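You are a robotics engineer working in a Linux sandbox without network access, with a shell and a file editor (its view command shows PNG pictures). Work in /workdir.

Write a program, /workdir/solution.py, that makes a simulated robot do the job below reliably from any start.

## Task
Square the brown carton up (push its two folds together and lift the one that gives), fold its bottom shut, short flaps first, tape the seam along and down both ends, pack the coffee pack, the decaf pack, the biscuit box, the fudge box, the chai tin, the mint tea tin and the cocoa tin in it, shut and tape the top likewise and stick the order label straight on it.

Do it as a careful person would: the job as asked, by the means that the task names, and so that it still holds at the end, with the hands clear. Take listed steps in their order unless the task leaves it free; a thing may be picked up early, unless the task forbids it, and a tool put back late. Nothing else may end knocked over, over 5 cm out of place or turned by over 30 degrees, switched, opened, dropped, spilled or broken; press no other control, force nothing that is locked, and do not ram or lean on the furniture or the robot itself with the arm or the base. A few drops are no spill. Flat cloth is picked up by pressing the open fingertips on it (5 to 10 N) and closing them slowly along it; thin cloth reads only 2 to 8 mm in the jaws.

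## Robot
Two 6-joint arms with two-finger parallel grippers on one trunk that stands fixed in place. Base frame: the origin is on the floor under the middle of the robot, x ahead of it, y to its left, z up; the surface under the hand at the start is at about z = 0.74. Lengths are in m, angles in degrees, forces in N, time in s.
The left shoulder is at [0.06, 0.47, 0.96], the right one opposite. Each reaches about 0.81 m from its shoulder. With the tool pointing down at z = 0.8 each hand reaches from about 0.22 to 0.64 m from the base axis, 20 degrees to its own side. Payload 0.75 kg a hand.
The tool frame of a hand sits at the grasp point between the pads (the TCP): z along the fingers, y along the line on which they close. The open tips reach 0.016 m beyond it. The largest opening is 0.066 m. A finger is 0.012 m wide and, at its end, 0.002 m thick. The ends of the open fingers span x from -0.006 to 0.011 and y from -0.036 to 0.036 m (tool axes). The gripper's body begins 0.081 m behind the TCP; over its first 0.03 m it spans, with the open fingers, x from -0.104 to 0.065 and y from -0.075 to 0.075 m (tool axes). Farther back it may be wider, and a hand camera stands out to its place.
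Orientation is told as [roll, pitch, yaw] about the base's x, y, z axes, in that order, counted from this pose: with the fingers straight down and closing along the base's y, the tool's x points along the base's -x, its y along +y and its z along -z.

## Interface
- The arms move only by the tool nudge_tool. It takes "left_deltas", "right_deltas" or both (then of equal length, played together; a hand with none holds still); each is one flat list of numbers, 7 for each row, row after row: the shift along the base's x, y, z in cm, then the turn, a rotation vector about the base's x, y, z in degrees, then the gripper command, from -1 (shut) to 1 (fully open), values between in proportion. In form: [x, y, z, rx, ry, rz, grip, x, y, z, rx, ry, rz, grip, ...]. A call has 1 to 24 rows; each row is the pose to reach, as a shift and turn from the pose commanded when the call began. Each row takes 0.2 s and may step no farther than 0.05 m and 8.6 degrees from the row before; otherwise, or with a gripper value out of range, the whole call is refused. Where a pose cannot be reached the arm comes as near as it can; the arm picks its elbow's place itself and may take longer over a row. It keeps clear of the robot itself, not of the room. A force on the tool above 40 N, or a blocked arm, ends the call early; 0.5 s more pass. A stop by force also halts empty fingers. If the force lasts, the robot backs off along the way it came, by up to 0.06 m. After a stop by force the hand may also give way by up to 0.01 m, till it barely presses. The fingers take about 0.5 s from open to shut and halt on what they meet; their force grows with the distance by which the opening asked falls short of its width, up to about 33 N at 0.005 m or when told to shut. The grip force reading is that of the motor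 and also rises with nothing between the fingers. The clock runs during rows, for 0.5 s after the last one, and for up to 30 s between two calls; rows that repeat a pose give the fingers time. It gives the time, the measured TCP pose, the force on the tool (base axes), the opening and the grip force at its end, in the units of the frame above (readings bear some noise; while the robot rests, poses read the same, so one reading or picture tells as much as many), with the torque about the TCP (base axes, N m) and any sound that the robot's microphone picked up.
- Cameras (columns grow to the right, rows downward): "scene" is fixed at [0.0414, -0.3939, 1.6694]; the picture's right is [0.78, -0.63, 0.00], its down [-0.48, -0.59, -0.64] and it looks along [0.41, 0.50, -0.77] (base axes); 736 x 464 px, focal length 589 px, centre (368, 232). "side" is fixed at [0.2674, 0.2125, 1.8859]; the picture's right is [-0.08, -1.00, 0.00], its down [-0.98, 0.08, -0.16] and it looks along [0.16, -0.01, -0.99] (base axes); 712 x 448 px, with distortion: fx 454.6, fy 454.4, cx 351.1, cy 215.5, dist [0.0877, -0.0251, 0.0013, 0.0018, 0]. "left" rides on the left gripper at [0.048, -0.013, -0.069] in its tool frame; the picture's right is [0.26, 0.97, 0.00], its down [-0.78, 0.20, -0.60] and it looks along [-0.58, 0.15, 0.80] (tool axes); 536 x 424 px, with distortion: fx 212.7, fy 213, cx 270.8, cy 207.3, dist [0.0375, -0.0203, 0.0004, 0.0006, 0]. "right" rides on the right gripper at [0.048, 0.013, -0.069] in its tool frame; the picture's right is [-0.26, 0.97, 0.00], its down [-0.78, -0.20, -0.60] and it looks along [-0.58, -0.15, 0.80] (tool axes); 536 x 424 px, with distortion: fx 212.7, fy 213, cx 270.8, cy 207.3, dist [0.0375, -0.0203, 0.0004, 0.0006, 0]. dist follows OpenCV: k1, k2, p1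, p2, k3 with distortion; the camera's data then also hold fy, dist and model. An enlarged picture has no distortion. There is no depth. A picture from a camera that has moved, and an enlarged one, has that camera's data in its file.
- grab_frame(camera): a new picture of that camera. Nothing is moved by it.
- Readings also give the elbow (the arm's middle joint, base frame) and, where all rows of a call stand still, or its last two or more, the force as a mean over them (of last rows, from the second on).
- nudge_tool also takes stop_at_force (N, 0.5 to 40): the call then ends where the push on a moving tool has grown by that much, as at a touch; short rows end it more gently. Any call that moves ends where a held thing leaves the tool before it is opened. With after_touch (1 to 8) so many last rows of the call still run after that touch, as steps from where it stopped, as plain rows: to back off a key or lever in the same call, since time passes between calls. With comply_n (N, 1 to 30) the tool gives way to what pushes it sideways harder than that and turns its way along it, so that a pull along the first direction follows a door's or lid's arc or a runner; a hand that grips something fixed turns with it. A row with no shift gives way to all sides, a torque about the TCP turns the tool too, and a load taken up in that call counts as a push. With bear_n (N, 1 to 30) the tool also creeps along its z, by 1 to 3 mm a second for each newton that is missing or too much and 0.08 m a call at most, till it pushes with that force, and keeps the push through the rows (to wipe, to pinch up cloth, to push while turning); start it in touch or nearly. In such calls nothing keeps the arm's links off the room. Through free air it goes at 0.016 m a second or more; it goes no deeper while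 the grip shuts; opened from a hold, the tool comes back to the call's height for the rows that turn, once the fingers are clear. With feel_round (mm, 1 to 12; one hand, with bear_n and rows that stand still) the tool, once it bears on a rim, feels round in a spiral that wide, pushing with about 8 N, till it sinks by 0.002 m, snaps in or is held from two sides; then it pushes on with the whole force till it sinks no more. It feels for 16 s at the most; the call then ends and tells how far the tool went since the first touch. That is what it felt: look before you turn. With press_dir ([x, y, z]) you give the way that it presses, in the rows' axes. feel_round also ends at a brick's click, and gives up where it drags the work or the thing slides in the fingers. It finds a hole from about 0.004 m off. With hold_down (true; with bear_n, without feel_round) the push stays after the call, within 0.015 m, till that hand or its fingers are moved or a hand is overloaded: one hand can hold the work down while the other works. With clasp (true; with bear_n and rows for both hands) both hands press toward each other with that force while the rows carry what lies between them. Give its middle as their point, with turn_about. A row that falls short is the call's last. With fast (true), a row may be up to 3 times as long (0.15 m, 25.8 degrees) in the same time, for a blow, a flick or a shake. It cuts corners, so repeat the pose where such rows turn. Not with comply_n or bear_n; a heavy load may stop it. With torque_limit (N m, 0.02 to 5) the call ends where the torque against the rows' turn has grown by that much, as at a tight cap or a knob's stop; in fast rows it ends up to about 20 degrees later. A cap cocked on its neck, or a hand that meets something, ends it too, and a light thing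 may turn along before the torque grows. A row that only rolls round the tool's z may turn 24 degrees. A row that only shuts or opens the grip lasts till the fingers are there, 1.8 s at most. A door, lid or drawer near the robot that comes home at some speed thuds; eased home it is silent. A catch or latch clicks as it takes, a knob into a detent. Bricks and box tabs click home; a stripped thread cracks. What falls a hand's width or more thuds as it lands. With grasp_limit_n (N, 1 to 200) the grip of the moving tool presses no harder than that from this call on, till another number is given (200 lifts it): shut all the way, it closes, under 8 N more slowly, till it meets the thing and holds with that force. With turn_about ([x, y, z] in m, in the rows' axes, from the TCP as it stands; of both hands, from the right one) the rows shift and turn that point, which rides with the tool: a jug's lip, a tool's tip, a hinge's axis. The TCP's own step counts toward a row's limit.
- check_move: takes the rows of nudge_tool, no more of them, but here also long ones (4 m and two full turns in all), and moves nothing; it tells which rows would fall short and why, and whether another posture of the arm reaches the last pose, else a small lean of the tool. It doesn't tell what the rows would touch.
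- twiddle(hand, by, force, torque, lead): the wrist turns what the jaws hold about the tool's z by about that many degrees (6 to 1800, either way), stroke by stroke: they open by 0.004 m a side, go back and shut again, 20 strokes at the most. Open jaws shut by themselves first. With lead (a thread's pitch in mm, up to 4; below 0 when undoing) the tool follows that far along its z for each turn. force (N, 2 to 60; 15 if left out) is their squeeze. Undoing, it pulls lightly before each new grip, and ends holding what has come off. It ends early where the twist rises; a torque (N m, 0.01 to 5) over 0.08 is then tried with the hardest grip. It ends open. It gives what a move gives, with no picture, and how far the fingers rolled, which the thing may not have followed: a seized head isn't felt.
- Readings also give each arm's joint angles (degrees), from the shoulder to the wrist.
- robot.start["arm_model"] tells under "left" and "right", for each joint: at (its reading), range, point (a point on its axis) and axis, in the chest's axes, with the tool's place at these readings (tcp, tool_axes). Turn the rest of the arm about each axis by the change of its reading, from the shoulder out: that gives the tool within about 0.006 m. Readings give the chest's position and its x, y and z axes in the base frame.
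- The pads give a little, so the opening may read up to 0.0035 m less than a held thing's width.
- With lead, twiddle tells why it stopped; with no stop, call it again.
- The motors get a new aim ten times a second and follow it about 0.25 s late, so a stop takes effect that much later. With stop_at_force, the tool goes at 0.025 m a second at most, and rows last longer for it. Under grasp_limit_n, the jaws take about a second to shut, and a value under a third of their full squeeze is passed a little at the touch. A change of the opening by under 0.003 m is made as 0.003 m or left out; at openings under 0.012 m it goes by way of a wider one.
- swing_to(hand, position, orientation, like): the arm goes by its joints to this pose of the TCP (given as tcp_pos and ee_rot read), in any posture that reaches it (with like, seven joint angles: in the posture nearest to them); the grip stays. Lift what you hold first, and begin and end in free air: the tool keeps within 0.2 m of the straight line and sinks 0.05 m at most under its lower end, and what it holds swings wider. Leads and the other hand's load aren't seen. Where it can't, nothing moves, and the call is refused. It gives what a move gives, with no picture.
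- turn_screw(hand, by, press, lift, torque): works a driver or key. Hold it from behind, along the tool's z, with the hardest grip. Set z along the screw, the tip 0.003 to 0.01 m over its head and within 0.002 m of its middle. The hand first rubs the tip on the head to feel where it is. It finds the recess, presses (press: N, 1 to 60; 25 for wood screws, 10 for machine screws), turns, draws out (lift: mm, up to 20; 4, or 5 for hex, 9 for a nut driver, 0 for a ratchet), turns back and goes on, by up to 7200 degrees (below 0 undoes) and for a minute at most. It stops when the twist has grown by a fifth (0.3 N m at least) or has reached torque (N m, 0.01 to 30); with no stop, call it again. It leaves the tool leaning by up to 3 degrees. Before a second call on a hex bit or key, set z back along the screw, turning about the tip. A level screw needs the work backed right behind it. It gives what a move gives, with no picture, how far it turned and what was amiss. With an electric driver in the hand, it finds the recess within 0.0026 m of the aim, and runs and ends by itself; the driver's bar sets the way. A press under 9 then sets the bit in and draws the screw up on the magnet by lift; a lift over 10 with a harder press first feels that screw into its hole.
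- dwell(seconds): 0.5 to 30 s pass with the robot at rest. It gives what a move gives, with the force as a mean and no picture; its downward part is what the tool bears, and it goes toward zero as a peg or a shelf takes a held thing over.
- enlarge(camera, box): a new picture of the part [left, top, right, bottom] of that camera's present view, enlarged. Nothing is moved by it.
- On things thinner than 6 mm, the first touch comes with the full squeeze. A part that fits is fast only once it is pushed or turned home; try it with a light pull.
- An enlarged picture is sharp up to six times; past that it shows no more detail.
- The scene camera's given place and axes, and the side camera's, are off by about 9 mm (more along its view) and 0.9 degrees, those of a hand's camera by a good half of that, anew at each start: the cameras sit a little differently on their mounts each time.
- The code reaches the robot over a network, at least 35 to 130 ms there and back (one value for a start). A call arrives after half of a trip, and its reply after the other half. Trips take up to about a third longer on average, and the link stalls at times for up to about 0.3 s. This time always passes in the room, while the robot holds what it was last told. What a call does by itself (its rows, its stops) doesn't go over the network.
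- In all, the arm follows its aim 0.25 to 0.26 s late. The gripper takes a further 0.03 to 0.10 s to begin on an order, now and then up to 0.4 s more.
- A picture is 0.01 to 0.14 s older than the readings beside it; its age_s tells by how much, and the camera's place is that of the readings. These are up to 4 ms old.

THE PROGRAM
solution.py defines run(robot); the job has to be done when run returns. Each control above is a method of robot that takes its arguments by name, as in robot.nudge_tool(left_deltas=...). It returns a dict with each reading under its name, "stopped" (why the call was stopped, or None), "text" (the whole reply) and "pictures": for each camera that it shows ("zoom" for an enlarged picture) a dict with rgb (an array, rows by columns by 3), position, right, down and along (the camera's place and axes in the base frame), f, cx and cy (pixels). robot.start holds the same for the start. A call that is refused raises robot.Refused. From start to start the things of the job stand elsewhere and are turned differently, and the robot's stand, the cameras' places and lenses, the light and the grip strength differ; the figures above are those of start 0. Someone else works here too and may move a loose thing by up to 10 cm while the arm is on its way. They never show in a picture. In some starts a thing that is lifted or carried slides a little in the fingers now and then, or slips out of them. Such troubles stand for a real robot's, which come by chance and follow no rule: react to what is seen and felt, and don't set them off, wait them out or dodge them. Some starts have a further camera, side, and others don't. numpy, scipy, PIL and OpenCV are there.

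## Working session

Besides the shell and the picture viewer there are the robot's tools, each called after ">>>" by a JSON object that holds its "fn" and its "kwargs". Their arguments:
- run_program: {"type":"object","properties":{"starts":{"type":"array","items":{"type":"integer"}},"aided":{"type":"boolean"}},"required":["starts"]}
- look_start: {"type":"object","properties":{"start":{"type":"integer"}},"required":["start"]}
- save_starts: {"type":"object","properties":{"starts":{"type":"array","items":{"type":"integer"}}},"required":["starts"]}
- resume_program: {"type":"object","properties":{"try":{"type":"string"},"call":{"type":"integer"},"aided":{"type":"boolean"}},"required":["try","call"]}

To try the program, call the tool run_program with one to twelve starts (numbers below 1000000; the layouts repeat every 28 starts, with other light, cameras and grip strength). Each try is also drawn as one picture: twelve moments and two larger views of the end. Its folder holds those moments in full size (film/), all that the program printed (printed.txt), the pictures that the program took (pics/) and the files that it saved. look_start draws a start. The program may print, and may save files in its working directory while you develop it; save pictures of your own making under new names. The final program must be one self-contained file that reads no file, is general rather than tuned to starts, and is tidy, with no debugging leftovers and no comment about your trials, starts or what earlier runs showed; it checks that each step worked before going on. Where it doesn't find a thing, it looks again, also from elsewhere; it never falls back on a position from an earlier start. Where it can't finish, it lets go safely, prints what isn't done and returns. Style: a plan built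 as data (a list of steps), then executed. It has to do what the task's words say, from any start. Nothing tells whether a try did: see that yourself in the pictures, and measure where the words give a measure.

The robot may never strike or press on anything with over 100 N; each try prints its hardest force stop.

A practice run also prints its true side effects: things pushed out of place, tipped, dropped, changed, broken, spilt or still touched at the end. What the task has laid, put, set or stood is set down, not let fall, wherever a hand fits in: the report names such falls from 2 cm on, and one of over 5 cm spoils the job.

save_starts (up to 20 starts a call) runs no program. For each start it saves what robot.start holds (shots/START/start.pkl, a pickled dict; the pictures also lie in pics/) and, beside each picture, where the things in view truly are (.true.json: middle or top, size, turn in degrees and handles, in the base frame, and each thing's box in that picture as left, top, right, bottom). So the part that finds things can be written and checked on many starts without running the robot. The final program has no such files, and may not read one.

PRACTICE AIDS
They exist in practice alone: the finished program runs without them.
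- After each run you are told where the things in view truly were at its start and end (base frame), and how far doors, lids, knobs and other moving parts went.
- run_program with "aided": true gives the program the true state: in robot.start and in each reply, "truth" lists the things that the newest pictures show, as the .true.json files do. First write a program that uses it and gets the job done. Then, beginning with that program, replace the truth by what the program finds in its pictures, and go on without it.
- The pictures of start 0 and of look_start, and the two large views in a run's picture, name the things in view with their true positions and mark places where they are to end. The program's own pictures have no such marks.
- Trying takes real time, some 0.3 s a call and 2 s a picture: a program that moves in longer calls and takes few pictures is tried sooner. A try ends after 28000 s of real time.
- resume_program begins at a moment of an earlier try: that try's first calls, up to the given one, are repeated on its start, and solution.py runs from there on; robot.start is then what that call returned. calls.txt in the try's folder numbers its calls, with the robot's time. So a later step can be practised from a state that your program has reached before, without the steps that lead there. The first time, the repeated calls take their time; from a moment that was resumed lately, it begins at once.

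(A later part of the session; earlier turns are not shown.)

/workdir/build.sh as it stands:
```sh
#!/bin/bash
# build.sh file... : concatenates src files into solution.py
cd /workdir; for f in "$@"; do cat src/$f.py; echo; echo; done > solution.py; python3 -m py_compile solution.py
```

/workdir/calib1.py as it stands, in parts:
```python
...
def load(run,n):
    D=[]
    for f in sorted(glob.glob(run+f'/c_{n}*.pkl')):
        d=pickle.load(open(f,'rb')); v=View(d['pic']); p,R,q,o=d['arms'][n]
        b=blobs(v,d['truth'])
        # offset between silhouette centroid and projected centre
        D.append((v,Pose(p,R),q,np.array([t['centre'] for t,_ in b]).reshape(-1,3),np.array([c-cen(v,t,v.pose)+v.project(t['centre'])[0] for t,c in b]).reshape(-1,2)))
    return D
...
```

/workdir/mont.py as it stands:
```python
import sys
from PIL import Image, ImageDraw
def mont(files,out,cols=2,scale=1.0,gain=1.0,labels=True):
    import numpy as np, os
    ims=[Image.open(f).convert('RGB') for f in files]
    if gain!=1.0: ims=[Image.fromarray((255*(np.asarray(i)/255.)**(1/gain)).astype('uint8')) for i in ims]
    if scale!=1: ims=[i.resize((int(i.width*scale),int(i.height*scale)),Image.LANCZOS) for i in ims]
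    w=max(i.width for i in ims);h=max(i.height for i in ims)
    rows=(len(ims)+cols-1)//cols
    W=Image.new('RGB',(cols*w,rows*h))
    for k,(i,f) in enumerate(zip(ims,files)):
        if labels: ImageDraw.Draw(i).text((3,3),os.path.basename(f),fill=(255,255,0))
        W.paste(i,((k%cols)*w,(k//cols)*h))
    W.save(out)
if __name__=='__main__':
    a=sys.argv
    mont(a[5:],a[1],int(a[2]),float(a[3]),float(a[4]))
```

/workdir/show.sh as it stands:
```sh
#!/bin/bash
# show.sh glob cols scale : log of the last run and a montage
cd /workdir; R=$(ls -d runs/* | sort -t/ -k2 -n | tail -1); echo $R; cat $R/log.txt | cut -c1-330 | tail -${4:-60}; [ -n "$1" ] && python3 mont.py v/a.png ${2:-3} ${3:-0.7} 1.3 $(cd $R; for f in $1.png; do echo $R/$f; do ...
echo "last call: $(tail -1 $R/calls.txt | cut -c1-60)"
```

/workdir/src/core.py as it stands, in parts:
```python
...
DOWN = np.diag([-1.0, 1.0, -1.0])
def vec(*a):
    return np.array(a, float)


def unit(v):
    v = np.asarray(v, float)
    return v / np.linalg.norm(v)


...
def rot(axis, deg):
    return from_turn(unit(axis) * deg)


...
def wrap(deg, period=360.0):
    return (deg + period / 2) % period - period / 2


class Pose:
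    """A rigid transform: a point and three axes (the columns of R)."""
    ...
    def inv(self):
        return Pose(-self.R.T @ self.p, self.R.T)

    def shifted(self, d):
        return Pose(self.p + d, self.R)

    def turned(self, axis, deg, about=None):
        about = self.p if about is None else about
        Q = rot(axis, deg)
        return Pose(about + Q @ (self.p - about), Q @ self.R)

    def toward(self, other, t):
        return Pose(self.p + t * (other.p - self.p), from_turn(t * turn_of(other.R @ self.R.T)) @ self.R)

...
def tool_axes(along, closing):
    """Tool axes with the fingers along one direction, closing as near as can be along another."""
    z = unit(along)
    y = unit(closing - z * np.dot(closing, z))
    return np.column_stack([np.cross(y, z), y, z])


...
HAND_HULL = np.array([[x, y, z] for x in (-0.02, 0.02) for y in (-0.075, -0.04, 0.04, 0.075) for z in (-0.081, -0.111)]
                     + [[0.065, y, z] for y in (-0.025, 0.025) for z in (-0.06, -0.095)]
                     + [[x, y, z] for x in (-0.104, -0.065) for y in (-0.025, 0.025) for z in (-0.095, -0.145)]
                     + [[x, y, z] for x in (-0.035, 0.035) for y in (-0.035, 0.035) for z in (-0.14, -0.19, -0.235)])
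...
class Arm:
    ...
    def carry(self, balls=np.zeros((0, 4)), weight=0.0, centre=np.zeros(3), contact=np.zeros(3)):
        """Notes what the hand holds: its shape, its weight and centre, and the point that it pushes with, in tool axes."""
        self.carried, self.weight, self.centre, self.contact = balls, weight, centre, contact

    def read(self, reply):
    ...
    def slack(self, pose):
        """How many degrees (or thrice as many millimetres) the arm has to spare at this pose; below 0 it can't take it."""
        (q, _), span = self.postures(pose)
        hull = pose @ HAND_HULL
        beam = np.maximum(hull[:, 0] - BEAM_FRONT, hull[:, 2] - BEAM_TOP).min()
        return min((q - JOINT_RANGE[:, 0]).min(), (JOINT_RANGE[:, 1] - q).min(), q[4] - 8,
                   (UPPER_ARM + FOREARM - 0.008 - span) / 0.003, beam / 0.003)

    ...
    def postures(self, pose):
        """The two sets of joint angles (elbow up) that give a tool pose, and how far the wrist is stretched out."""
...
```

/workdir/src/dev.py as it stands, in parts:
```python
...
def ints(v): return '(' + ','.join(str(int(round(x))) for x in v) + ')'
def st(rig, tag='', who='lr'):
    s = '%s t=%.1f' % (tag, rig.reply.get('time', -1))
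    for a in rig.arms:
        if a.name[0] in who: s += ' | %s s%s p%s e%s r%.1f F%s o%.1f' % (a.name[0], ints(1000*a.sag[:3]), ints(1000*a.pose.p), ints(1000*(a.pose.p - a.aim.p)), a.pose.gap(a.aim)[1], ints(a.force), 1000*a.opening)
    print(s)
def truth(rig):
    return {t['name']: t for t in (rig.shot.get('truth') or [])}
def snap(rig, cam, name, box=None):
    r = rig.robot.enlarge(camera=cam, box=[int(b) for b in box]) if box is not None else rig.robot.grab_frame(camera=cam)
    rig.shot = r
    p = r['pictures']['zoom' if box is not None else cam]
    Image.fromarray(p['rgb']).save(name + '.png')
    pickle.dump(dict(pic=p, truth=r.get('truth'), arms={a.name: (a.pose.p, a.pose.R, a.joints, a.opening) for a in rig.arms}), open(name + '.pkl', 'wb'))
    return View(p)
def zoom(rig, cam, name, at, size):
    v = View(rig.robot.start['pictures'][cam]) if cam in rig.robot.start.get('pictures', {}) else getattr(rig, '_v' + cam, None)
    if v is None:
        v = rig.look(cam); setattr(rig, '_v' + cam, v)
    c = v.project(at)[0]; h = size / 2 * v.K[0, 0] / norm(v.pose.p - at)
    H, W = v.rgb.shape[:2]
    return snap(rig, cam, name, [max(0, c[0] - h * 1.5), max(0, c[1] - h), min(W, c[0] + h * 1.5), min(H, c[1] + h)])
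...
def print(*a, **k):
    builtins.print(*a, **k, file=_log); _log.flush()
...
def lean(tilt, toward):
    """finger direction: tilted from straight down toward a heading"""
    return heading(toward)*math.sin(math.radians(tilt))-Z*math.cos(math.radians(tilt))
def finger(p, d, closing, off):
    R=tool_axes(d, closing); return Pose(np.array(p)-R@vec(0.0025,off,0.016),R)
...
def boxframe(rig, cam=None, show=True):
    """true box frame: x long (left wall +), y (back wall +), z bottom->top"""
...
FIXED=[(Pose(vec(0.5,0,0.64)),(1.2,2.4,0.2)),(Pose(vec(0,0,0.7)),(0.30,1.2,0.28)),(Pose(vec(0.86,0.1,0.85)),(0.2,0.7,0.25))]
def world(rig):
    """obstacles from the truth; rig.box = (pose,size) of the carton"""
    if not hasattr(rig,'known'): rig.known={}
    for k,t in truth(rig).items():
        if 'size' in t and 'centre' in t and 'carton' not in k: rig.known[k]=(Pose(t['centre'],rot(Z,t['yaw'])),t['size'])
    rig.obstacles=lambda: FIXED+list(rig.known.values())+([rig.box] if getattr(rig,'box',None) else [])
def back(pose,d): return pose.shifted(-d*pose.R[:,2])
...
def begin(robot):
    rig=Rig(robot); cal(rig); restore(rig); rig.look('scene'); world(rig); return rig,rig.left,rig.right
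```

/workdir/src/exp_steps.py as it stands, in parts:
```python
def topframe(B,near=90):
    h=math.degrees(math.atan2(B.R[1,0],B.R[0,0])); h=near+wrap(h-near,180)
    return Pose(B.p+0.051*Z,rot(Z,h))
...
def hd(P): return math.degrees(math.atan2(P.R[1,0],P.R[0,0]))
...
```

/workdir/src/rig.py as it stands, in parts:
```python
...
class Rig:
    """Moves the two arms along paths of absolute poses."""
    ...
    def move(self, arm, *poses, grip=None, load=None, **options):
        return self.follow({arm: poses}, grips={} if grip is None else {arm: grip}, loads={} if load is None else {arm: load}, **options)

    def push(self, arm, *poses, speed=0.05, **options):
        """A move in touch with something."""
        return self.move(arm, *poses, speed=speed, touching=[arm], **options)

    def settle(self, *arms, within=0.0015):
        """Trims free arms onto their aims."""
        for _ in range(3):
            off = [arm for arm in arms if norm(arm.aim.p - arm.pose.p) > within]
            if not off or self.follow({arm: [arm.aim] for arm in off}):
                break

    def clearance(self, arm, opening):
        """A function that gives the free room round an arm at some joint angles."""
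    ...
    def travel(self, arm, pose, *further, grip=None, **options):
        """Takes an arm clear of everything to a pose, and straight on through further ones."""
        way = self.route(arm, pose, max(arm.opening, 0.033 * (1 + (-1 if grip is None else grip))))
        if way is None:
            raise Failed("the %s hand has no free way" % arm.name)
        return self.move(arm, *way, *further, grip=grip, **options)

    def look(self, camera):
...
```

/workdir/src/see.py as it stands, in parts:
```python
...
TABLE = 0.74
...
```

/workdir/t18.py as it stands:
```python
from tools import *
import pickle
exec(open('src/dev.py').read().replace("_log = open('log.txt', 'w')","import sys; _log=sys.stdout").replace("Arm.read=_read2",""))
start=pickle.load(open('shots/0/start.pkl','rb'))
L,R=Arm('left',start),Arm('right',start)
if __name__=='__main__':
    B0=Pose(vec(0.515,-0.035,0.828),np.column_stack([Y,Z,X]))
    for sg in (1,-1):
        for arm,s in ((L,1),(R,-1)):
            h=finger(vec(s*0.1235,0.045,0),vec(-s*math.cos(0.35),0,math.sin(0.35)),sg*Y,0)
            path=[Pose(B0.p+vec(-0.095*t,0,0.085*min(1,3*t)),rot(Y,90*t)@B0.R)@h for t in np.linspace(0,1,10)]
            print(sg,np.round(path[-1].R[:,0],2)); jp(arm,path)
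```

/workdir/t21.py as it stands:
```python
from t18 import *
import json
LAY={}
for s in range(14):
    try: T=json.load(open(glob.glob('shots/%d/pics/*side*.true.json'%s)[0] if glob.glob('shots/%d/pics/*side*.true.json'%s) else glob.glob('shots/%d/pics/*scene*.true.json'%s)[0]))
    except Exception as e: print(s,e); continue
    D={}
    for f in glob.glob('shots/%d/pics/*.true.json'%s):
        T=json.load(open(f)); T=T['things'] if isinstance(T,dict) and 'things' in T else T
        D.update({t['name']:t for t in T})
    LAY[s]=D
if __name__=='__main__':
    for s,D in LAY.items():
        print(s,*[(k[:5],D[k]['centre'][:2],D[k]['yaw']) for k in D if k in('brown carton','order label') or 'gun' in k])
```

View /workdir/v/a.png

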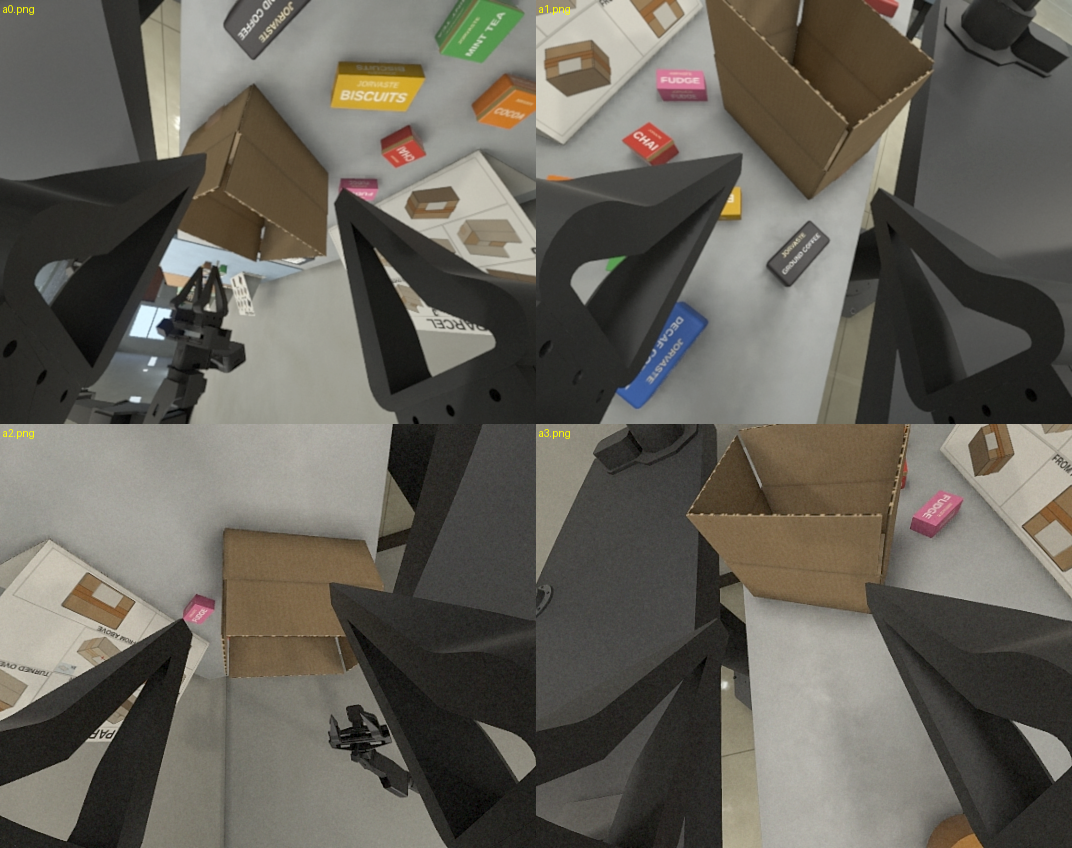

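```bash
cd /workdir; cat > src/exp_pack.py <<'E'
FLOOR,RIM=-0.0965,0.086
SLOTS={'coffee pack':(-0.055,0.055),'decaf pack':(0.055,0.055),'biscuit box':(-0.045,-0.056),'fudge box':(0.06,-0.056),'chai tin':(0.06,0),'mint tea tin':(0,0),'cocoa tin':(-0.06,0)}
def grasps(size,loose=False):
    """(cost, tool pose in the item's frame)"""
    spare=(size[0]-size[1])/2
    for yaw in range(0,360,180 if spare else 90):
        for u in ((0,-0.8*spare,0.8*spare) if spare else (0,)):
            for tilt in (0,-12,12,-24,24,-35,35,-45,45):
                for skew,side in (((0,0),(14,0),(-14,0),(14,12),(-14,12),(14,-12),(-14,-12),(0,12),(0,-12)) if loose else ((0,0),)):
                    g=finger(vec(u,0,0.012),lean(tilt,0),Y,0)
                    g=g.turned(X,side,vec(u,0,0.016)).turned(Z,skew,vec(u,0,0))
                    yield abs(u)/0.02+(tilt/30)**2+abs(skew)/5+abs(side)/4,Pose(R=rot(Z,yaw))@g
def hand_fit(T,pose):
    p=(T.inv()@pose)@HAND_HULL; p=p[p[:,2]<RIM+0.012]
    return (vec(0.12,0.085)-np.abs(p[:,:2])).min(initial=0.1)
def way_in(arm,T,slot,size,g):
    """poses from above the box down to the slot, and the least room"""
    best=None; s=np.sign(slot[1])
    for yaw in range(0,360,180):
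        gg=Pose(R=rot(Z,yaw))@g
        if abs(gg.R[1,1])<0.9: gg=Pose(R=rot(Z,90))@gg
        for tilt in ((20,24,28) if s else (0,)):
            for dx in (0,-0.008,0.008):
                S=Pose(vec(slot[0]+dx,slot[1],FLOOR+0.003)).turned(X,s*tilt,vec(0,slot[1]-s*size[1]/2,FLOOR+0.003))
                low=T@S@gg; mid=low.shifted(0.1*Z)
                room=hand_fit(T,low); slack=min(arm.slack(low),arm.slack(mid))
                score=min(room,0.012)/0.003+min(slack,6)/2-abs(dx)/0.02-tilt/30
                if room>0.005 and slack>1 and (best is None or score>best[0]):
                    radial=unit((mid.p-arm.shoulder)*vec(1,1,0))
                    for t in (0,10,20,30):
                        top=mid.shifted(0.115*Z).turned(np.cross(radial,Z),t)
                        if arm.slack(top)>1: best=(score,[top,mid,low],room,slack); break
    return best
def plan_pack(rig,T,name,P,size,arms):
    options=[]
    for arm in arms:
        room=rig.clearance(arm,size[1]+0.012)
        for cost,g in grasps(size):
            at=P@g; slack=min(arm.slack(at),arm.slack(back(at,0.05).shifted(0.02*Z)))
            if slack<1: continue
            free=room(arm.postures(at)[0][0])
            if free<0.001: continue
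            w=way_in(arm,T,SLOTS[name],size,g)
            if w: options.append((w[0]-cost+min(free,0.006)/0.002+min(slack,6)/2,arm,g,w,free,slack))
    return max(options,key=lambda o:o[0],default=None)
def plan_fetch(rig,P,size,arms):
    options=[]
    for arm in arms:
        room=rig.clearance(arm,0.066)
        for cost,g in sorted(grasps(size,True),key=lambda c:c[0]):
            at=P@g
            if min(arm.slack(at),arm.slack(back(at,0.05).shifted(0.02*Z)))>0.5 and room(arm.postures(at)[0][0])>0.001: options.append((cost,arm,g)); break
    return min(options,key=lambda o:o[0],default=None)
E
cat > t26.py <<'E'
from t21 import *
exec(open('src/exp_pack.py').read())
import sys,types
def trial(spot,lays=LAY):
    T=Pose(vec(spot[0],spot[1],TABLE+0.1035),rot(Z,spot[2])); tally={}
    for s in lays:
        D=LAY[s]; items={k:(Pose(vec(*D[k]['centre'][:2],TABLE),rot(Z,D[k]['yaw'])),D[k]['size']) for k in SLOTS}
        rig=Rig(types.SimpleNamespace(start=start)); rig.left.joints=rig.right.joints=vec(-80,-30,60,0,60,0); out=[]
        for k in SLOTS:
            P,size=items.pop(k)
            rig.obstacles=lambda: FIXED[:2]+[(T.shifted(-0.009*Z),(0.25,0.18,0.19))]+[(p.shifted(z[2]/2*Z),z) for p,z in items.values()]
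            o=plan_pack(rig,T,k,P,size,rig.arms)
            if o: r=o[1].name[0]+'%d'%(1000*o[3][2])
            else:
                f=plan_fetch(rig,P,size,rig.arms); r='F'+f[1].name[0]+'%d'%f[0] if f else '---'
            out.append(r); tally[r[0]]=tally.get(r[0],0)+1
        if '-v' in sys.argv: print(s,*['%-5s'%r for r in out])
    print(spot,tally)
if __name__=='__main__':
    for spot in eval(sys.argv[1]): trial(spot)
E
time python3 t26.py "[(0.38,-0.06,-28),(0.38,-0.06,-55)]" -v
```

```text
0 l5    Fl0   l6    ---   l9    l9    l5   
1 l5    Fl0   l6    l7    l10   l9    l5   
2 l5    Fl3   l6    l7    l10   l9    l5   
3 l5    Fl0   l6    Fl4   l9    l9    l5   
4 l5    Fl0   l6    ---   l9    l9    Fl0  
5 l5    Fl0   l6    l7    l9    l9    l5   
6 l5    Fl0   l6    Fl7   l9    l9    l5   
7 l5    Fl0   l6    l7    l10   l9    Fl0  
8 l5    Fl0   l6    l7    l9    Fl0   l5   
9 l5    Fl0   l6    l7    l10   l9    l5   
10 l5    Fl0   Fl4   l7    l10   l9    l5   
11 l5    Fl0   Fr6   ---   l10   l9    Fl0  
12 l5    Fl0   l6    Fl6   l9    l9    l5   
13 l5    Fl0   l6    Fl0   l10   Fl1   l5   
(0.38, -0.06, -28) {'l': 70, 'F': 25, '-': 3}
0 l7    l5    l6    ---   l9    l9    l5   
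1 l7    l5    l6    l6    l9    l9    l5   
2 l7    Fl3   l6    l6    l9    l9    l5   
3 l7    l5    l6    Fl4   l9    l9    l5   
4 l7    l5    l6    ---   l9    l9    Fl0  
5 l7    l5    l6    l6    l9    l9    l5   
6 l7    l5    l6    Fl7   l9    l9    l5   
7 l7    l5    l6    l6    l9    l9    Fl0  
8 l7    l5    l6    l6    l9    Fl0   l5   
9 l7    l5    l6    l6    l9    l9    l5   
10 l7    l5    Fl4   l6    l9    l9    l5   
11 l7    Fl0   Fr6   ---   l9    l9    Fl0  
12 Fl0   l5    l6    Fl6   l9    l9    l5   
13 l7    l5    l6    Fl0   l9    Fl1   l5   
(0.38, -0.06, -55) {'l': 81, '-': 3, 'F': 14}
real	0m23.404s
user	0m21.577s
sys	0m0.173s
```

```bash
cd /workdir; cat >> src/exp_pack.py <<'E'
def move_box(rig,B,E,lift=0.02,load=0):
    T=topframe(B,hd(E)); path=[T.toward(E,t).shifted(lift*Z) for t in np.linspace(0,1,4)]
    opts=[(a,Pose(R=rot(Z,q))@Pose(vec(u,0.08675 if q%180==0 else 0.12175,0.066),tool_axes(lean(t,0),Y*g))) for a in rig.arms for q in (0,90,180,270) for g in (1,-1) for t in (0,-20,20) for u in (0,)]
    R,g=max(opts,key=lambda o: min(10,*[o[0].slack(P@o[1]) for P in path+[T.shifted(0.06*Z),E.shifted(0.06*Z)]])+5*o[1].R[2,2]**2-40*abs(o[1].p[0]))
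    print('move box',R.name,g.p,g.R[:,2])
    rig.travel(R,(T@g).shifted(0.06*Z),(T@g).shifted(0.045*Z),grip=0.3); rig.settle(R)
    rig.move(R,T@g,speed=0.08); rig.push(R,R.aim,grip=-1,hold=3,grasp_limit_n=200); st(rig,'pinched',R.name[0])
    rig.push(R,*[P@g for P in path+[E]],speed=0.1,spin=40); st(rig,'turned',R.name[0])
    rig.push(R,R.aim,grip=0.3,hold=2); rig.move(R,R.aim.shifted(0.06*Z)); B=boxframe(rig,R.name); rig.box=(B.shifted(0.043*Z),(0.25,0.18,0.19)); park(rig,R)
    return B
def park(rig,a): rig.travel(a,Pose(vec(0.3,a.side*0.38-0.08,1.0),DOWN))
def item(rig,name):
    t=truth(rig).get(name) or ITEMS[name]; ITEMS[name]=t
    return Pose(vec(*t['centre'][:2],TABLE),rot(Z,t['yaw'])),t['size']
ITEMS={}
def opening(w): return float(np.clip(w/0.033-1,-1,1))
def pick(rig,arm,at,size,g):
    rig.travel(arm,back(at,0.05).shifted(0.02*Z),back(at,0.03).shifted(0.005*Z),grip=opening(size[1]+0.016)); rig.settle(arm)
    rig.move(arm,at,speed=0.08); f=arm.force; rig.push(arm,at,grip=-1,hold=4,grasp_limit_n=12); st(rig,'gripped',arm.name[0])
    arm.carry(np.array([[*(g.inv()@vec(u*(size[0]-size[1])/2,0,size[2]/2)),0.03] for u in (-1,0,1)]),0.8,g.inv()@vec(0,0,size[2]/2))
    rig.move(arm,back(at,0.05).shifted(0.02*Z),speed=0.1); st(rig,'lifted',arm.name[0])
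def pack(rig,name,T):
    P,size=item(rig,name); rig.known.pop(name,None)
    o=plan_pack(rig,T,name,P,size,rig.arms)
    if not o: print(name,'NO PLAN'); return
    _,arm,g,(_,way,room,slack),free,_=o; print(name,arm.name,'g',ints(1000*g.p),ints(100*g.R[:,2]),'room %.0f free %.0f slack %.0f'%(1000*room,1000*free,slack))
    pick(rig,arm,P@g,size,g)
    rig.travel(arm,way[0]); rig.move(arm,way[1].shifted(0.015*Z),speed=0.12); rig.settle(arm); st(rig,'mid',arm.name[0])
    rig.push(arm,way[2],speed=0.08); st(rig,'low',arm.name[0]); snap(rig,'side','a%d'%list(SLOTS).index(name),[230,90,430,230]) if False else None
    rig.push(arm,way[2],grip=opening(size[1]+0.008),hold=2); arm.carry()
    rig.push(arm,way[1],way[0],speed=0.12)
    B=boxframe(rig,arm.name); t=truth(rig).get(name); Image.fromarray(rig.shot['pictures'][arm.name]['rgb']).save('a%d.png'%list(SLOTS).index(name))
    if t: print('     at',ints(1000*(topframe(B,hd(T)).inv()@vec(*t['centre']))),'yaw %d tilt %d'%(wrap(t['yaw']-hd(T),90),t['tilt']))
    return topframe(B,hd(T))
E
cat > src/exp.py <<'E'
START=4
def experiment(robot):
    rig,L,R=begin(robot); rig.look('right'); world(rig); rig.look('scene'); world(rig)
    for k in SLOTS:
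        t=json.load(open('/workdir/shots/4/pics/000_scene.true.json')); t=t['things'] if isinstance(t,dict) else t
        ITEMS[k]=next(x for x in t if x['name']==k); rig.known[k]=(Pose(ITEMS[k]['centre'],rot(Z,ITEMS[k]['yaw'])),ITEMS[k]['size'])
    B=boxframe(rig,'scene'); rig.box=(B.shifted(0.043*Z),(0.25,0.18,0.19))
    B=move_box(rig,B,Pose(vec(0.39,-0.05,TABLE+0.1035),rot(Z,-55))); park(rig,R); T=topframe(B,-55)
    for k in ('coffee pack','decaf pack','biscuit box'): T=pack(rig,k,T) or T
E
ls shots/4/pics; ./build.sh core see calib rig dev exp_steps exp_pack exp; tail -3 runs/091_start4/calls.txt
```

```text
000_left.json
000_left.png
000_left.true.json
000_right.json
000_right.png
000_right.true.json
000_scene.json
000_scene.png
000_scene.true.json
000_side.json
000_side.png
000_side.true.json
228 335.6 s nudge_tool
229 340.3 s nudge_tool
230 340.4 s grab_frame
```

>>> {"fn": "resume_program", "kwargs": {"try": "091_start4", "call": 230, "aided": true}}

```text
start 4: the program ran to its end; ended at 452 s after 59 calls; force stops 0; side effects: none; picture: runs/092_start4/film.png
truly, at the start (base frame, m): brown carton middle [0.4, -0.085, 0.742], turned -90.0 degrees; coffee pack middle [0.304, 0.172, 0.757], turned -114.0 degrees; brown carton inside top [0.355, -0.085, 0.828], turned -90.0 degrees; decaf pack middle [0.42, 0.333, 0.757], turned 74.0 degrees; biscuit box middle [0.461, 0.151, 0.755], turned 24.0 degrees; fudge box middle [0.603, -0.041, 0.754], turned -148.0 degrees; chai tin middle [0.575, 0.096, 0.758], turned 164.0 degrees; mint tea tin middle [0.5, 0.245, 0.758], turned 106.0 degrees; cocoa tin middle [0.618, 0.211, 0.758], turned 14.0 degrees; order label middle [0.645, -0.47, 0.815], turned -90.0 degrees; brown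 carton left bottom flap middle [0.31, -0.05, 0.749], turned to 0.0 degrees (shut 90.0, open 0.0); brown carton front bottom flap middle [0.306, -0.085, 0.742], turned to 0.0 degrees (shut 90.0, open 0.0); brown carton left wall middle [0.4, -0.05, 0.749], turned to 2.0 degrees (shut 90.0, open 0.0); brown carton back bottom flap middle [0.306, -0.255, 0.752], turned to 0.0 degrees (shut 90.0, open 0.0); brown carton back wall middle [0.4, -0.255, 0.752], turned to 178.0 degrees (shut 90.0, open 0.0); brown carton left top flap middle [0.49, -0.05, 0.749], turned to 0.0 degrees (shut 90.0, open 0.0)
truly, at the end (base frame, m): brown carton middle [0.318, -0.098, 0.792], turned 125.0 degrees; coffee pack middle [0.404, 0.021, 0.764], turned -57.0 degrees; brown carton inside top [0.389, -0.049, 0.748], turned 125.0 degrees; decaf pack middle [0.457, -0.063, 0.764], turned 124.0 degrees; biscuit box middle [0.314, -0.038, 0.762], turned -56.0 degrees; fudge box middle [0.603, -0.041, 0.754], turned -149.0 degrees; chai tin middle [0.575, 0.096, 0.758], turned 164.0 degrees; mint tea tin middle [0.5, 0.245, 0.758], turned 106.0 degrees; cocoa tin middle [0.618, 0.211, 0.758], turned 14.0 degrees; order label middle [0.645, -0.47, 0.815], turned -90.0 degrees; brown carton front top flap middle [0.318, -0.098, 0.886], turned to 0.2 degrees (shut 90.0, open 0.0); brown carton right top flap middle [0.32, 0.052, 0.882], turned to -0.0 degrees (shut 90.0, open 0.0); brown carton back top flap middle [0.459, 0.002, 0.886], turned to 0.8 degrees (shut 90.0, open 0.0); brown carton left top flap middle [0.458, -0.148, 0.882], turned to 0.0 degrees (shut 90.0, open 0.0); brown carton right wall middle [0.32, 0.052, 0.792], turned to 89.1 degrees (shut 90.0, open 0.0); brown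 carton back wall middle [0.46, 0.002, 0.792], turned to 90.9 degrees (shut 90.0, open 0.0)
truly, parts that move: brown carton left bottom flap turns from 90 (shut) to 0 (open) degrees: 0 at the start, 0 to 91 on the way, 90 at the end; brown carton front bottom flap turns from 90 (shut) to 0 (open) degrees: 0 at the start, 0 to 90.3 on the way, 90.3 at the end; brown carton left wall turns from 90 (shut) to 0 (open) degrees: 2 at the start, 2 to 89.1 on the way, 89.1 at the end; brown carton back bottom flap turns from 90 (shut) to 0 (open) degrees: 0 at the start, 0 to 90.3 on the way, 90.3 at the end; brown carton back wall turns from 90 (shut) to 0 (open) degrees: 178 at the start, 90.9 to 178 on the way, 90.9 at the end; brown carton left top flap turns from 90 (shut) to 0 (open) degrees: 0 at the start, 0 to 0 on the way, 0 at the end; brown carton front top flap turns from 90 (shut) to 0 (open) degrees: 0 at the start, -0.2 to 0.8 on the way, 0.2 at the end; brown carton back top flap turns from 90 (shut) to 0 (open) degrees: 0.8 at the start, 0.8 to 0.8 on the way, 0.8 at the end
```

```bash
cd /workdir; ./show.sh 'a?' 3 0.8
```

```text
runs/092_start4
    B(380,-60,792) hd-28.6 up(0,0,100) phi89.1 res0.5 backT=1 frontT=0 leftT=0 rightT=0
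move box right [-0.     -0.0867  0.066 ] [ 0.  0. -1.]
pinched t=356.6 | r s(0,1,0) p(339,-138,910) e(0,-2,1) r0.4 F(0,-1,8) o2.3
turned t=358.8 | r s(0,1,0) p(318,-98,911) e(-1,1,1) r0.5 F(1,0,4) o2.3
    B(389,-48,792) hd-55.5 up(0,0,100) phi89.1 res0.7 backT=1 frontB=90 frontT=0 leftT=0 rightT=0
coffee pack left g (2,0,28) (0,0,-100) room 8 free 11 slack 5
gripped t=384.2 | l s(4,-6,-1) p(300,172,766) e(-3,2,-2) r0.4 F(-2,1,1) o47.8
lifted t=385.7 | l s(5,-7,0) p(302,171,837) e(-1,1,-1) r0.1 F(0,0,-6) o47.7
mid t=391.6 | l s(3,-4,5) p(398,13,899) e(0,0,-1) r0.2 F(-7,13,-3) o47.7
low t=394.0 | l s(3,-4,5) p(400,15,784) e(2,3,-1) r0.4 F(2,-2,1) o47.7
    B(389,-48,792) hd-55.5 up(0,0,100) phi89.1 res0.5 backT=1 frontT=0 leftT=0 rightT=0
     at (-48,52,-79) yaw -1 tilt 0
decaf pack left g (23,0,28) (-41,0,-91) room 5 free 11 slack 8
gripped t=409.0 | l s(5,-3,0) p(426,356,767) e(0,0,0) r0.4 F(0,1,5) o47.8
lifted t=410.4 | l s(4,-4,1) p(433,376,832) e(2,1,-1) r0.3 F(1,-1,-5) o47.7
mid t=417.9 | l s(3,-4,10) p(439,-52,899) e(0,0,-1) r0.3 F(-6,12,-1) o47.7
low t=420.1 | l s(3,-4,10) p(436,-49,786) e(-3,3,1) r0.6 F(-2,6,1) o47.7
    B(389,-48,792) hd-55.5 up(0,0,100) phi89.1 res0.4 backT=1 frontT=0 leftT=0 rightT=0
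     at (51,48,-79) yaw 0 tilt 0
biscuit box left g (2,0,28) (0,0,-100) room 7 free 11 slack 6
gripped t=434.7 | l s(5,-6,3) p(461,154,765) e(-2,2,-3) r0.3 F(0,0,4) o43.8
lifted t=436.3 | l s(4,-4,8) p(464,150,832) e(1,-2,-6) r0.7 F(2,-2,-4) o43.3
mid t=445.0 | l s(3,-3,10) p(329,-37,901) e(0,0,1) r0.4 F(-2,2,-4) o43.3
low t=447.3 | l s(3,-3,10) p(327,-33,790) e(-3,4,6) r0.4 F(1,-1,1) o43.3
    B(389,-48,792) hd-55.5 up(0,0,100) phi89.1 res0.5 backT=1 frontT=0 leftT=0 rightT=0
     at (-51,-56,-81) yaw 0 tilt 0
last call: 289 451.5 s grab_frame
```

View /workdir/v/a.png

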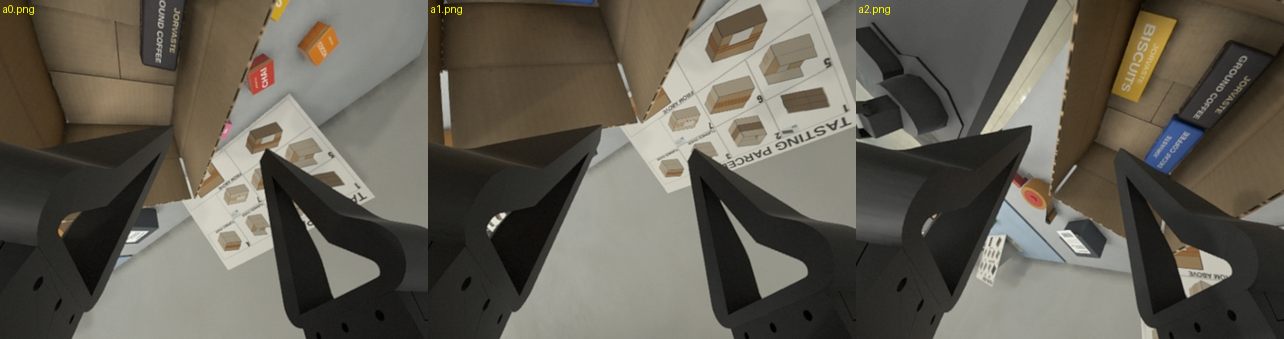

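```bash
cd /workdir; cat >> src/exp_pack.py <<'E'
def known(rig,names):
    t=json.load(open('/workdir/shots/4/pics/000_scene.true.json')); t=t['things'] if isinstance(t,dict) else t
    for k in SLOTS:
        rig.known.pop(k,None)
        if k in names: ITEMS[k]=next(x for x in t if x['name']==k); rig.known[k]=(Pose(ITEMS[k]['centre'],rot(Z,ITEMS[k]['yaw'])),ITEMS[k]['size'])
def fetch(rig,name,to):
    P,size=item(rig,name); rig.known.pop(name,None); f=plan_fetch(rig,P,size,rig.arms); print('fetch',name,f and (f[0],f[1].name))
    cost,arm,g=f; pick(rig,arm,P@g,size,g)
    g0=g
    rig.travel(arm,(to@g0).shifted(0.05*Z)); rig.settle(arm); rig.push(arm,to@g0); rig.push(arm,arm.aim,grip=1,hold=2); arm.carry(); rig.move(arm,back(arm.aim,0.06).shifted(0.03*Z)); rig.look(arm.name); print(truth(rig).get(name))
E
cat > src/exp.py <<'E'
START=4
def experiment(robot):
    rig,L,R=begin(robot); known(rig,list(SLOTS)[3:])
    B=boxframe(rig,'scene'); rig.box=(B.shifted(0.043*Z),(0.25,0.18,0.19)); park(rig,L)
    B=move_box(rig,B,Pose(vec(0.37,0.06,TABLE+0.1035),rot(Z,-40)),lift=0.003); T=topframe(B,-45)
    k='fudge box'; r=pack(rig,k,T)
    if not r:
        fetch(rig,k,Pose(vec(0.45,-0.25,TABLE),rot(Z,30))); pack(rig,k,T)
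    park(rig,R)
    for k in list(SLOTS)[4:]:
        r=pack(rig,k,T)
        if not r:
            fetch(rig,k,Pose(vec(0.42,0.33,TABLE),rot(Z,-20))); r=pack(rig,k,T)
        T=r or T
E
sed -i 's/^SLOTS=.*/SLOTS={"coffee pack":(-0.055,0.058),"decaf pack":(0.055,0.058),"biscuit box":(-0.045,-0.058),"fudge box":(0.06,-0.058),"chai tin":(0.06,-0.003),"mint tea tin":(0,-0.003),"cocoa tin":(-0.06,-0.003)}/; s/s=np.sign(slot\[1\])/s=np.sign(round(slot[1]*30))/' src/exp_pack.py
./build.sh core see calib rig dev exp_steps exp_pack exp
```

```text
(no output)
```

>>> {"fn": "resume_program", "kwargs": {"try": "092_start4", "call": 289, "aided": true}}

```text
start 4: the program ran to its end; ended at 639 s after 95 calls; force stops 0; side effects: none; picture: runs/093_start4/film.png
truly, at the start (base frame, m): brown carton middle [0.4, -0.085, 0.742], turned -90.0 degrees; coffee pack middle [0.304, 0.172, 0.757], turned -114.0 degrees; brown carton inside top [0.355, -0.085, 0.828], turned -90.0 degrees; decaf pack middle [0.42, 0.333, 0.757], turned 74.0 degrees; biscuit box middle [0.461, 0.151, 0.755], turned 24.0 degrees; fudge box middle [0.603, -0.041, 0.754], turned -148.0 degrees; chai tin middle [0.575, 0.096, 0.758], turned 164.0 degrees; mint tea tin middle [0.5, 0.245, 0.758], turned 106.0 degrees; cocoa tin middle [0.618, 0.211, 0.758], turned 14.0 degrees; order label middle [0.645, -0.47, 0.815], turned -90.0 degrees; brown carton left bottom flap middle [0.31, -0.05, 0.749], turned to 0.0 degrees (shut 90.0, open 0.0); brown carton front bottom flap middle [0.306, -0.085, 0.742], turned to 0.0 degrees (shut 90.0, open 0.0); brown carton left wall middle [0.4, -0.05, 0.749], turned to 2.0 degrees (shut 90.0, open 0.0); brown carton back bottom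 flap middle [0.306, -0.255, 0.752], turned to 0.0 degrees (shut 90.0, open 0.0); brown carton back wall middle [0.4, -0.255, 0.752], turned to 178.0 degrees (shut 90.0, open 0.0); brown carton left top flap middle [0.49, -0.05, 0.749], turned to 0.0 degrees (shut 90.0, open 0.0)
truly, at the end (base frame, m): brown carton middle [0.32, -0.012, 0.792], turned 138.0 degrees; coffee pack middle [0.381, 0.132, 0.764], turned -41.0 degrees; brown carton inside top [0.378, 0.053, 0.748], turned 138.0 degrees; decaf pack middle [0.452, 0.054, 0.764], turned 139.0 degrees; biscuit box middle [0.298, 0.041, 0.762], turned -42.0 degrees; fudge box middle [0.446, -0.253, 0.754], turned 31.0 degrees; chai tin middle [0.419, 0.012, 0.765], turned 139.0 degrees; mint tea tin middle [0.371, 0.052, 0.762], turned -42.0 degrees; cocoa tin middle [0.637, 0.275, 0.758], turned 14.0 degrees; order label middle [0.645, -0.47, 0.815], turned -90.0 degrees; brown carton right top flap middle [0.287, 0.135, 0.882], turned to -0.0 degrees (shut 90.0, open 0.0); brown carton front top flap middle [0.32, -0.011, 0.886], turned to 0.9 degrees (shut 90.0, open 0.0); brown carton back top flap middle [0.434, 0.119, 0.886], turned to 0.8 degrees (shut 90.0, open 0.0); brown carton left top flap middle [0.468, -0.028, 0.882], turned to 0.0 degrees (shut 90.0, open 0.0); brown carton right wall middle [0.287, 0.135, 0.792], turned to 89.1 degrees (shut 90.0, open 0.0); brown carton back wall middle [0.435, 0.119, 0.792], turned to 90.9 degrees (shut 90.0, open 0.0)
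truly, parts that move: brown carton left bottom flap turns from 90 (shut) to 0 (open) degrees: 0 at the start, 0 to 91 on the way, 90 at the end; brown carton front bottom flap turns from 90 (shut) to 0 (open) degrees: 0 at the start, 0 to 90.3 on the way, 90.2 at the end; brown carton left wall turns from 90 (shut) to 0 (open) degrees: 2 at the start, 2 to 89.1 on the way, 89.1 at the end; brown carton back bottom flap turns from 90 (shut) to 0 (open) degrees: 0 at the start, 0 to 90.3 on the way, 90.2 at the end; brown carton back wall turns from 90 (shut) to 0 (open) degrees: 178 at the start, 90.9 to 178 on the way, 90.9 at the end; brown carton left top flap turns from 90 (shut) to 0 (open) degrees: 0 at the start, 0 to 0 on the way, 0 at the end; brown carton front top flap turns from 90 (shut) to 0 (open) degrees: 0 at the start, -0.2 to 0.9 on the way, 0.9 at the end; brown carton back top flap turns from 90 (shut) to 0 (open) degrees: 0.8 at the start, 0.8 to 0.8 on the way, 0.8 at the end
```

```bash
cd /workdir; ./show.sh 'a?' 4 0.7
```

```text
runs/093_start4
    B(389,-48,792) hd-55.5 up(0,0,100) phi89.1 res0.5 backT=1 frontT=0 leftT=0 rightT=0
move box right [-0.     -0.0867  0.066 ] [ 0.  0. -1.]
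pinched t=468.5 | r s(1,1,1) p(319,-98,909) e(2,-1,0) r0.4 F(-1,-1,8) o2.3
turned t=470.8 | r s(1,1,1) p(320,-11,910) e(5,-4,0) r1.4 F(-5,-12,8) o2.3
    B(377,54,792) hd-42.1 up(0,0,100) phi89.1 res0.7 backT=1 frontB=90 frontT=1 leftT=0 rightT=0
fudge box NO PLAN
fetch fudge box (1.2400000000000002, 'right')
gripped t=494.6 | r s(3,2,9) p(584,-52,758) e(-1,-1,-7) r0.3 F(3,4,0) o44.1
lifted t=496.5 | r s(4,4,16) p(567,-65,823) e(-1,-3,-8) r1.0 F(13,10,-4) o43.6
{'name': 'fudge box', 'centre': [0.446, -0.253, 0.754], 'size': [0.075, 0.045, 0.028], 'yaw': 31.0, 'tilt': 0, 'foot_top_z': [0.74, 0.768]}
fudge box NO PLAN
chai tin NO PLAN
fetch chai tin (3.16, 'left')
gripped t=531.3 | l s(6,-4,9) p(572,97,771) e(2,-3,4) r1.1 F(-2,0,4) o51.0
lifted t=533.0 | l s(6,-7,12) p(562,116,830) e(-1,4,-5) r0.7 F(0,0,-3) o50.6
{'name': 'chai tin', 'centre': [0.422, 0.331, 0.758], 'size': [0.048, 0.048, 0.036], 'yaw': -21.0, 'tilt': 0, 'foot_top_z': [0.74, 0.776]}
chai tin left g (6,0,27) (-21,0,-98) room 7 free 11 slack 6
gripped t=551.5 | l s(5,-4,1) p(426,329,766) e(-1,0,-1) r0.3 F(1,0,6) o47.8
lifted t=553.1 | l s(5,-3,4) p(437,324,833) e(0,-1,-3) r0.5 F(2,-1,-4) o47.5
mid t=569.6 | l s(1,-4,9) p(417,13,892) e(1,-3,1) r0.5 F(5,-6,-2) o47.5
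low t=571.8 | l s(1,-4,9) p(416,17,797) e(0,1,20) r1.3 F(-8,9,18) o47.5
    B(378,54,792) hd-42.1 up(0,0,100) phi89.1 res0.6 backT=1 frontT=1 leftT=0 rightT=0
     at (60,-3,-78) yaw 1 tilt 0
mint tea tin left g (2,0,28) (0,0,-100) room 7 free 11 slack 20
gripped t=590.1 | l s(6,-5,3) p(498,248,766) e(-1,1,-2) r0.4 F(-2,2,3) o47.5
lifted t=591.5 | l s(5,-5,7) p(501,247,833) e(2,-1,-5) r0.3 F(0,0,-5) o47.5
mid t=604.8 | l s(3,-4,6) p(376,51,888) e(-1,0,-4) r0.3 F(5,-8,-1) o47.5
low t=607.2 | l s(3,-4,6) p(373,51,780) e(-4,1,2) r0.2 F(0,-1,5) o47.5
    B(377,53,792) hd-42.0 up(0,0,100) phi89.1 res0.6 backT=1 frontT=1 leftT=0 rightT=0
     at (-4,-5,-81) yaw 0 tilt 0
cocoa tin left g (-6,0,27) (21,0,-98) room 7 free 11 slack 25
gripped t=622.2 | l s(6,-4,8) p(616,209,772) e(3,-1,5) r0.9 F(-1,0,2) o43.9
lifted t=624.1 | l s(4,-6,12) p(604,209,831) e(2,2,-5) r0.7 F(8,-5,-2) o13.9
mid t=632.4 | l s(1,-5,2) p(334,89,891) e(-1,1,0) r0.5 F(-5,7,0) o0.0
low t=634.6 | l s(1,-5,2) p(332,90,778) e(-3,3,1) r0.2 F(0,-1,3) o0.0
    B(377,54,792) hd-42.1 up(0,0,100) phi89.1 res0.5 backT=1 frontT=1 leftT=0 rightT=0
     at (44,338,-85) yaw -33 tilt 0
last call: 384 638.9 s grab_frame
```

```bash
cd /workdir; cat > src/exp.py <<'E'
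START=4
def experiment(robot):
    rig,L,R=begin(robot); known(rig,[])
    ITEMS['fudge box']={'centre': [0.446, -0.253, 0.754], 'size': [0.075, 0.045, 0.028], 'yaw': 31.0}
    ITEMS['cocoa tin']={'centre': [0.637, 0.275, 0.758], 'size': [0.048, 0.048, 0.036], 'yaw': 14.0}
    B=boxframe(rig,'scene'); rig.box=(B.shifted(0.043*Z),(0.25,0.18,0.19)); T=topframe(B,-45)
    T=pack(rig,'cocoa tin',T) or T; park(rig,L)
    B=move_box(rig,B,Pose(vec(0.38,-0.04,TABLE+0.1035),rot(Z,-25)),lift=0.003); T=topframe(B,-45)
    k='fudge box'; r=pack(rig,k,T)
    if not r:
        fetch(rig,k,Pose(vec(0.4,-0.3,TABLE),rot(Z,-25))); pack(rig,k,T)
    park(rig,R); rig.travel(R,Pose(vec(0.25,-0.6,1.0),DOWN)); zoom(rig,'scene','a7',T.p,0.3); boxframe(rig)
E
./build.sh core see calib rig dev exp_steps exp_pack exp
```

```text
(no output)
```

>>> {"fn": "resume_program", "kwargs": {"try": "093_start4", "call": 384, "aided": true}}

```text
start 4: the program ran to its end; ended at 729 s after 47 calls; force stops 0; side effects: none; picture: runs/094_start4/film.png
truly, at the start (base frame, m): brown carton middle [0.4, -0.085, 0.742], turned -90.0 degrees; coffee pack middle [0.304, 0.172, 0.757], turned -114.0 degrees; brown carton inside top [0.355, -0.085, 0.828], turned -90.0 degrees; decaf pack middle [0.42, 0.333, 0.757], turned 74.0 degrees; biscuit box middle [0.461, 0.151, 0.755], turned 24.0 degrees; fudge box middle [0.603, -0.041, 0.754], turned -148.0 degrees; chai tin middle [0.575, 0.096, 0.758], turned 164.0 degrees; mint tea tin middle [0.5, 0.245, 0.758], turned 106.0 degrees; cocoa tin middle [0.618, 0.211, 0.758], turned 14.0 degrees; order label middle [0.645, -0.47, 0.815], turned -90.0 degrees; brown carton left bottom flap middle [0.31, -0.05, 0.749],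 turned to 0.0 degrees (shut 90.0, open 0.0); brown carton front bottom flap middle [0.306, -0.085, 0.742], turned to 0.0 degrees (shut 90.0, open 0.0); brown carton left wall middle [0.4, -0.05, 0.749], turned to 2.0 degrees (shut 90.0, open 0.0); brown carton back bottom flap middle [0.306, -0.255, 0.752], turned to 0.0 degrees (shut 90.0, open 0.0); brown carton back wall middle [0.4, -0.255, 0.752], turned to 178.0 degrees (shut 90.0, open 0.0); brown carton left top flap middle [0.49, -0.05, 0.749], turned to 0.0 degrees (shut 90.0, open 0.0)
truly, at the end (base frame, m): brown carton middle [0.341, -0.112, 0.792], turned 157.0 degrees; coffee pack middle [0.351, 0.045, 0.764], turned -24.0 degrees; brown carton inside top [0.376, -0.032, 0.748], turned 157.0 degrees; decaf pack middle [0.448, -0.004, 0.764], turned 159.0 degrees; biscuit box middle [0.304, -0.069, 0.762], turned -23.0 degrees; fudge box middle [0.41, -0.101, 0.761], turned -17.0 degrees; chai tin middle [0.435, -0.051, 0.765], turned 158.0 degrees; mint tea tin middle [0.371, -0.035, 0.762], turned -20.0 degrees; cocoa tin middle [0.32, -0.012, 0.765], turned 156.0 degrees; order label middle [0.645, -0.47, 0.815], turned -90.0 degrees; brown carton back top flap middle [0.408, 0.048, 0.886], turned to 0.8 degrees (shut 90.0, open 0.0); red tape gun middle [0.413, -0.526, 0.769], turned 9.0 degrees; brown carton right top flap middle [0.263, 0.017, 0.882], turned to -0.0 degrees (shut 90.0, open 0.0); brown carton back wall middle [0.408, 0.049, 0.792], turned to 90.8 degrees (shut 90.0, open 0.0); brown carton right wall middle [0.263, 0.017, 0.792], turned to 89.1 degrees (shut 90.0, open 0.0); brown carton right bottom flap middle [0.303, 0.0, 0.746], turned to 89.8 degrees (shut 90.0, open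 0.0)
truly, parts that move: brown carton left bottom flap turns from 90 (shut) to 0 (open) degrees: 0 at the start, 0 to 90 on the way, 89.8 at the end; brown carton front bottom flap turns from 90 (shut) to 0 (open) degrees: 0 at the start, 0 to 90.3 on the way, 90.1 at the end; brown carton left wall turns from 90 (shut) to 0 (open) degrees: 2 at the start, 2 to 89.1 on the way, 89.1 at the end; brown carton back bottom flap turns from 90 (shut) to 0 (open) degrees: 0 at the start, 0 to 90.3 on the way, 90.1 at the end; brown carton back wall turns from 90 (shut) to 0 (open) degrees: 178 at the start, 90.8 to 178 on the way, 90.8 at the end; brown carton left top flap turns from 90 (shut) to 0 (open) degrees: 0 at the start, 0 to 0 on the way, 0 at the end; brown carton front top flap turns from 90 (shut) to 0 (open) degrees: 0.2 at the start, -1.2 to 1.9 on the way, -1.2 at the end; brown carton right top flap turns from 90 (shut) to 0 (open) degrees: -0 at the start, -0 to -0 on the way, -0 at the end
```

```bash
cd /workdir; ./show.sh 'a?' 3 0.7
```

```text
runs/094_start4
    B(377,54,792) hd-41.9 up(0,0,100) phi89.1 res0.5 backT=1 frontT=1 leftT=0 rightT=0
cocoa tin left g (-6,0,27) (21,0,-98) room 7 free 11 slack 25
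gripped t=651.8 | l s(5,-4,8) p(635,273,771) e(3,-1,4) r1.0 F(0,-1,3) o47.6
lifted t=653.6 | l s(7,-3,13) p(618,270,830) e(-3,-1,-6) r0.9 F(10,-4,-4) o47.6
mid t=662.1 | l s(4,-4,3) p(334,88,892) e(-1,0,1) r0.3 F(-4,6,-1) o47.6
low t=664.4 | l s(4,-4,3) p(332,89,777) e(-3,1,0) r0.1 F(1,-1,2) o47.6
    B(377,54,792) hd-41.9 up(0,0,100) phi89.1 res0.5 backT=1 frontT=1 leftT=0 rightT=0
     at (-58,-4,-78) yaw -1 tilt 0
move box right [-0.     -0.0867  0.066 ] [ 0.  0. -1.]
pinched t=682.5 | r s(-1,1,2) p(321,-11,913) e(1,0,4) r0.6 F(3,3,13) o2.5
turned t=684.8 | r s(-1,1,2) p(340,-114,912) e(-3,4,3) r1.6 F(4,6,12) o2.3
    B(375,-31,792) hd-23.3 up(0,0,100) phi89.1 res0.6 backT=1 frontB=90 frontT=-1 leftT=0 rightT=0
fudge box right g (-4,0,28) (41,0,-91) room 7 free 11 slack 5
gripped t=703.0 | r s(4,2,0) p(444,-253,768) e(2,2,1) r0.5 F(-1,-1,2) o43.6
lifted t=705.0 | r s(5,2,0) p(424,-265,833) e(-1,0,0) r0.4 F(6,3,-4) o43.6
mid t=714.3 | r s(3,1,2) p(410,-92,901) e(1,0,1) r0.1 F(-3,-4,-1) o43.6
low t=717.0 | r s(3,1,2) p(412,-90,808) e(3,2,23) r1.9 F(-5,-4,28) o42.6
    B(375,-31,792) hd-23.2 up(0,0,100) phi89.2 res0.7 backT=1 frontT=-1 leftT=0 rightT=0
     at (60,-50,-82) yaw 6 tilt 0
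    B(375,-31,792) hd-23.2 up(0,0,100) phi89.2 res0.8 backT=1 rightB=90 rightT=0
last call: 431 729.3 s enlarge
```

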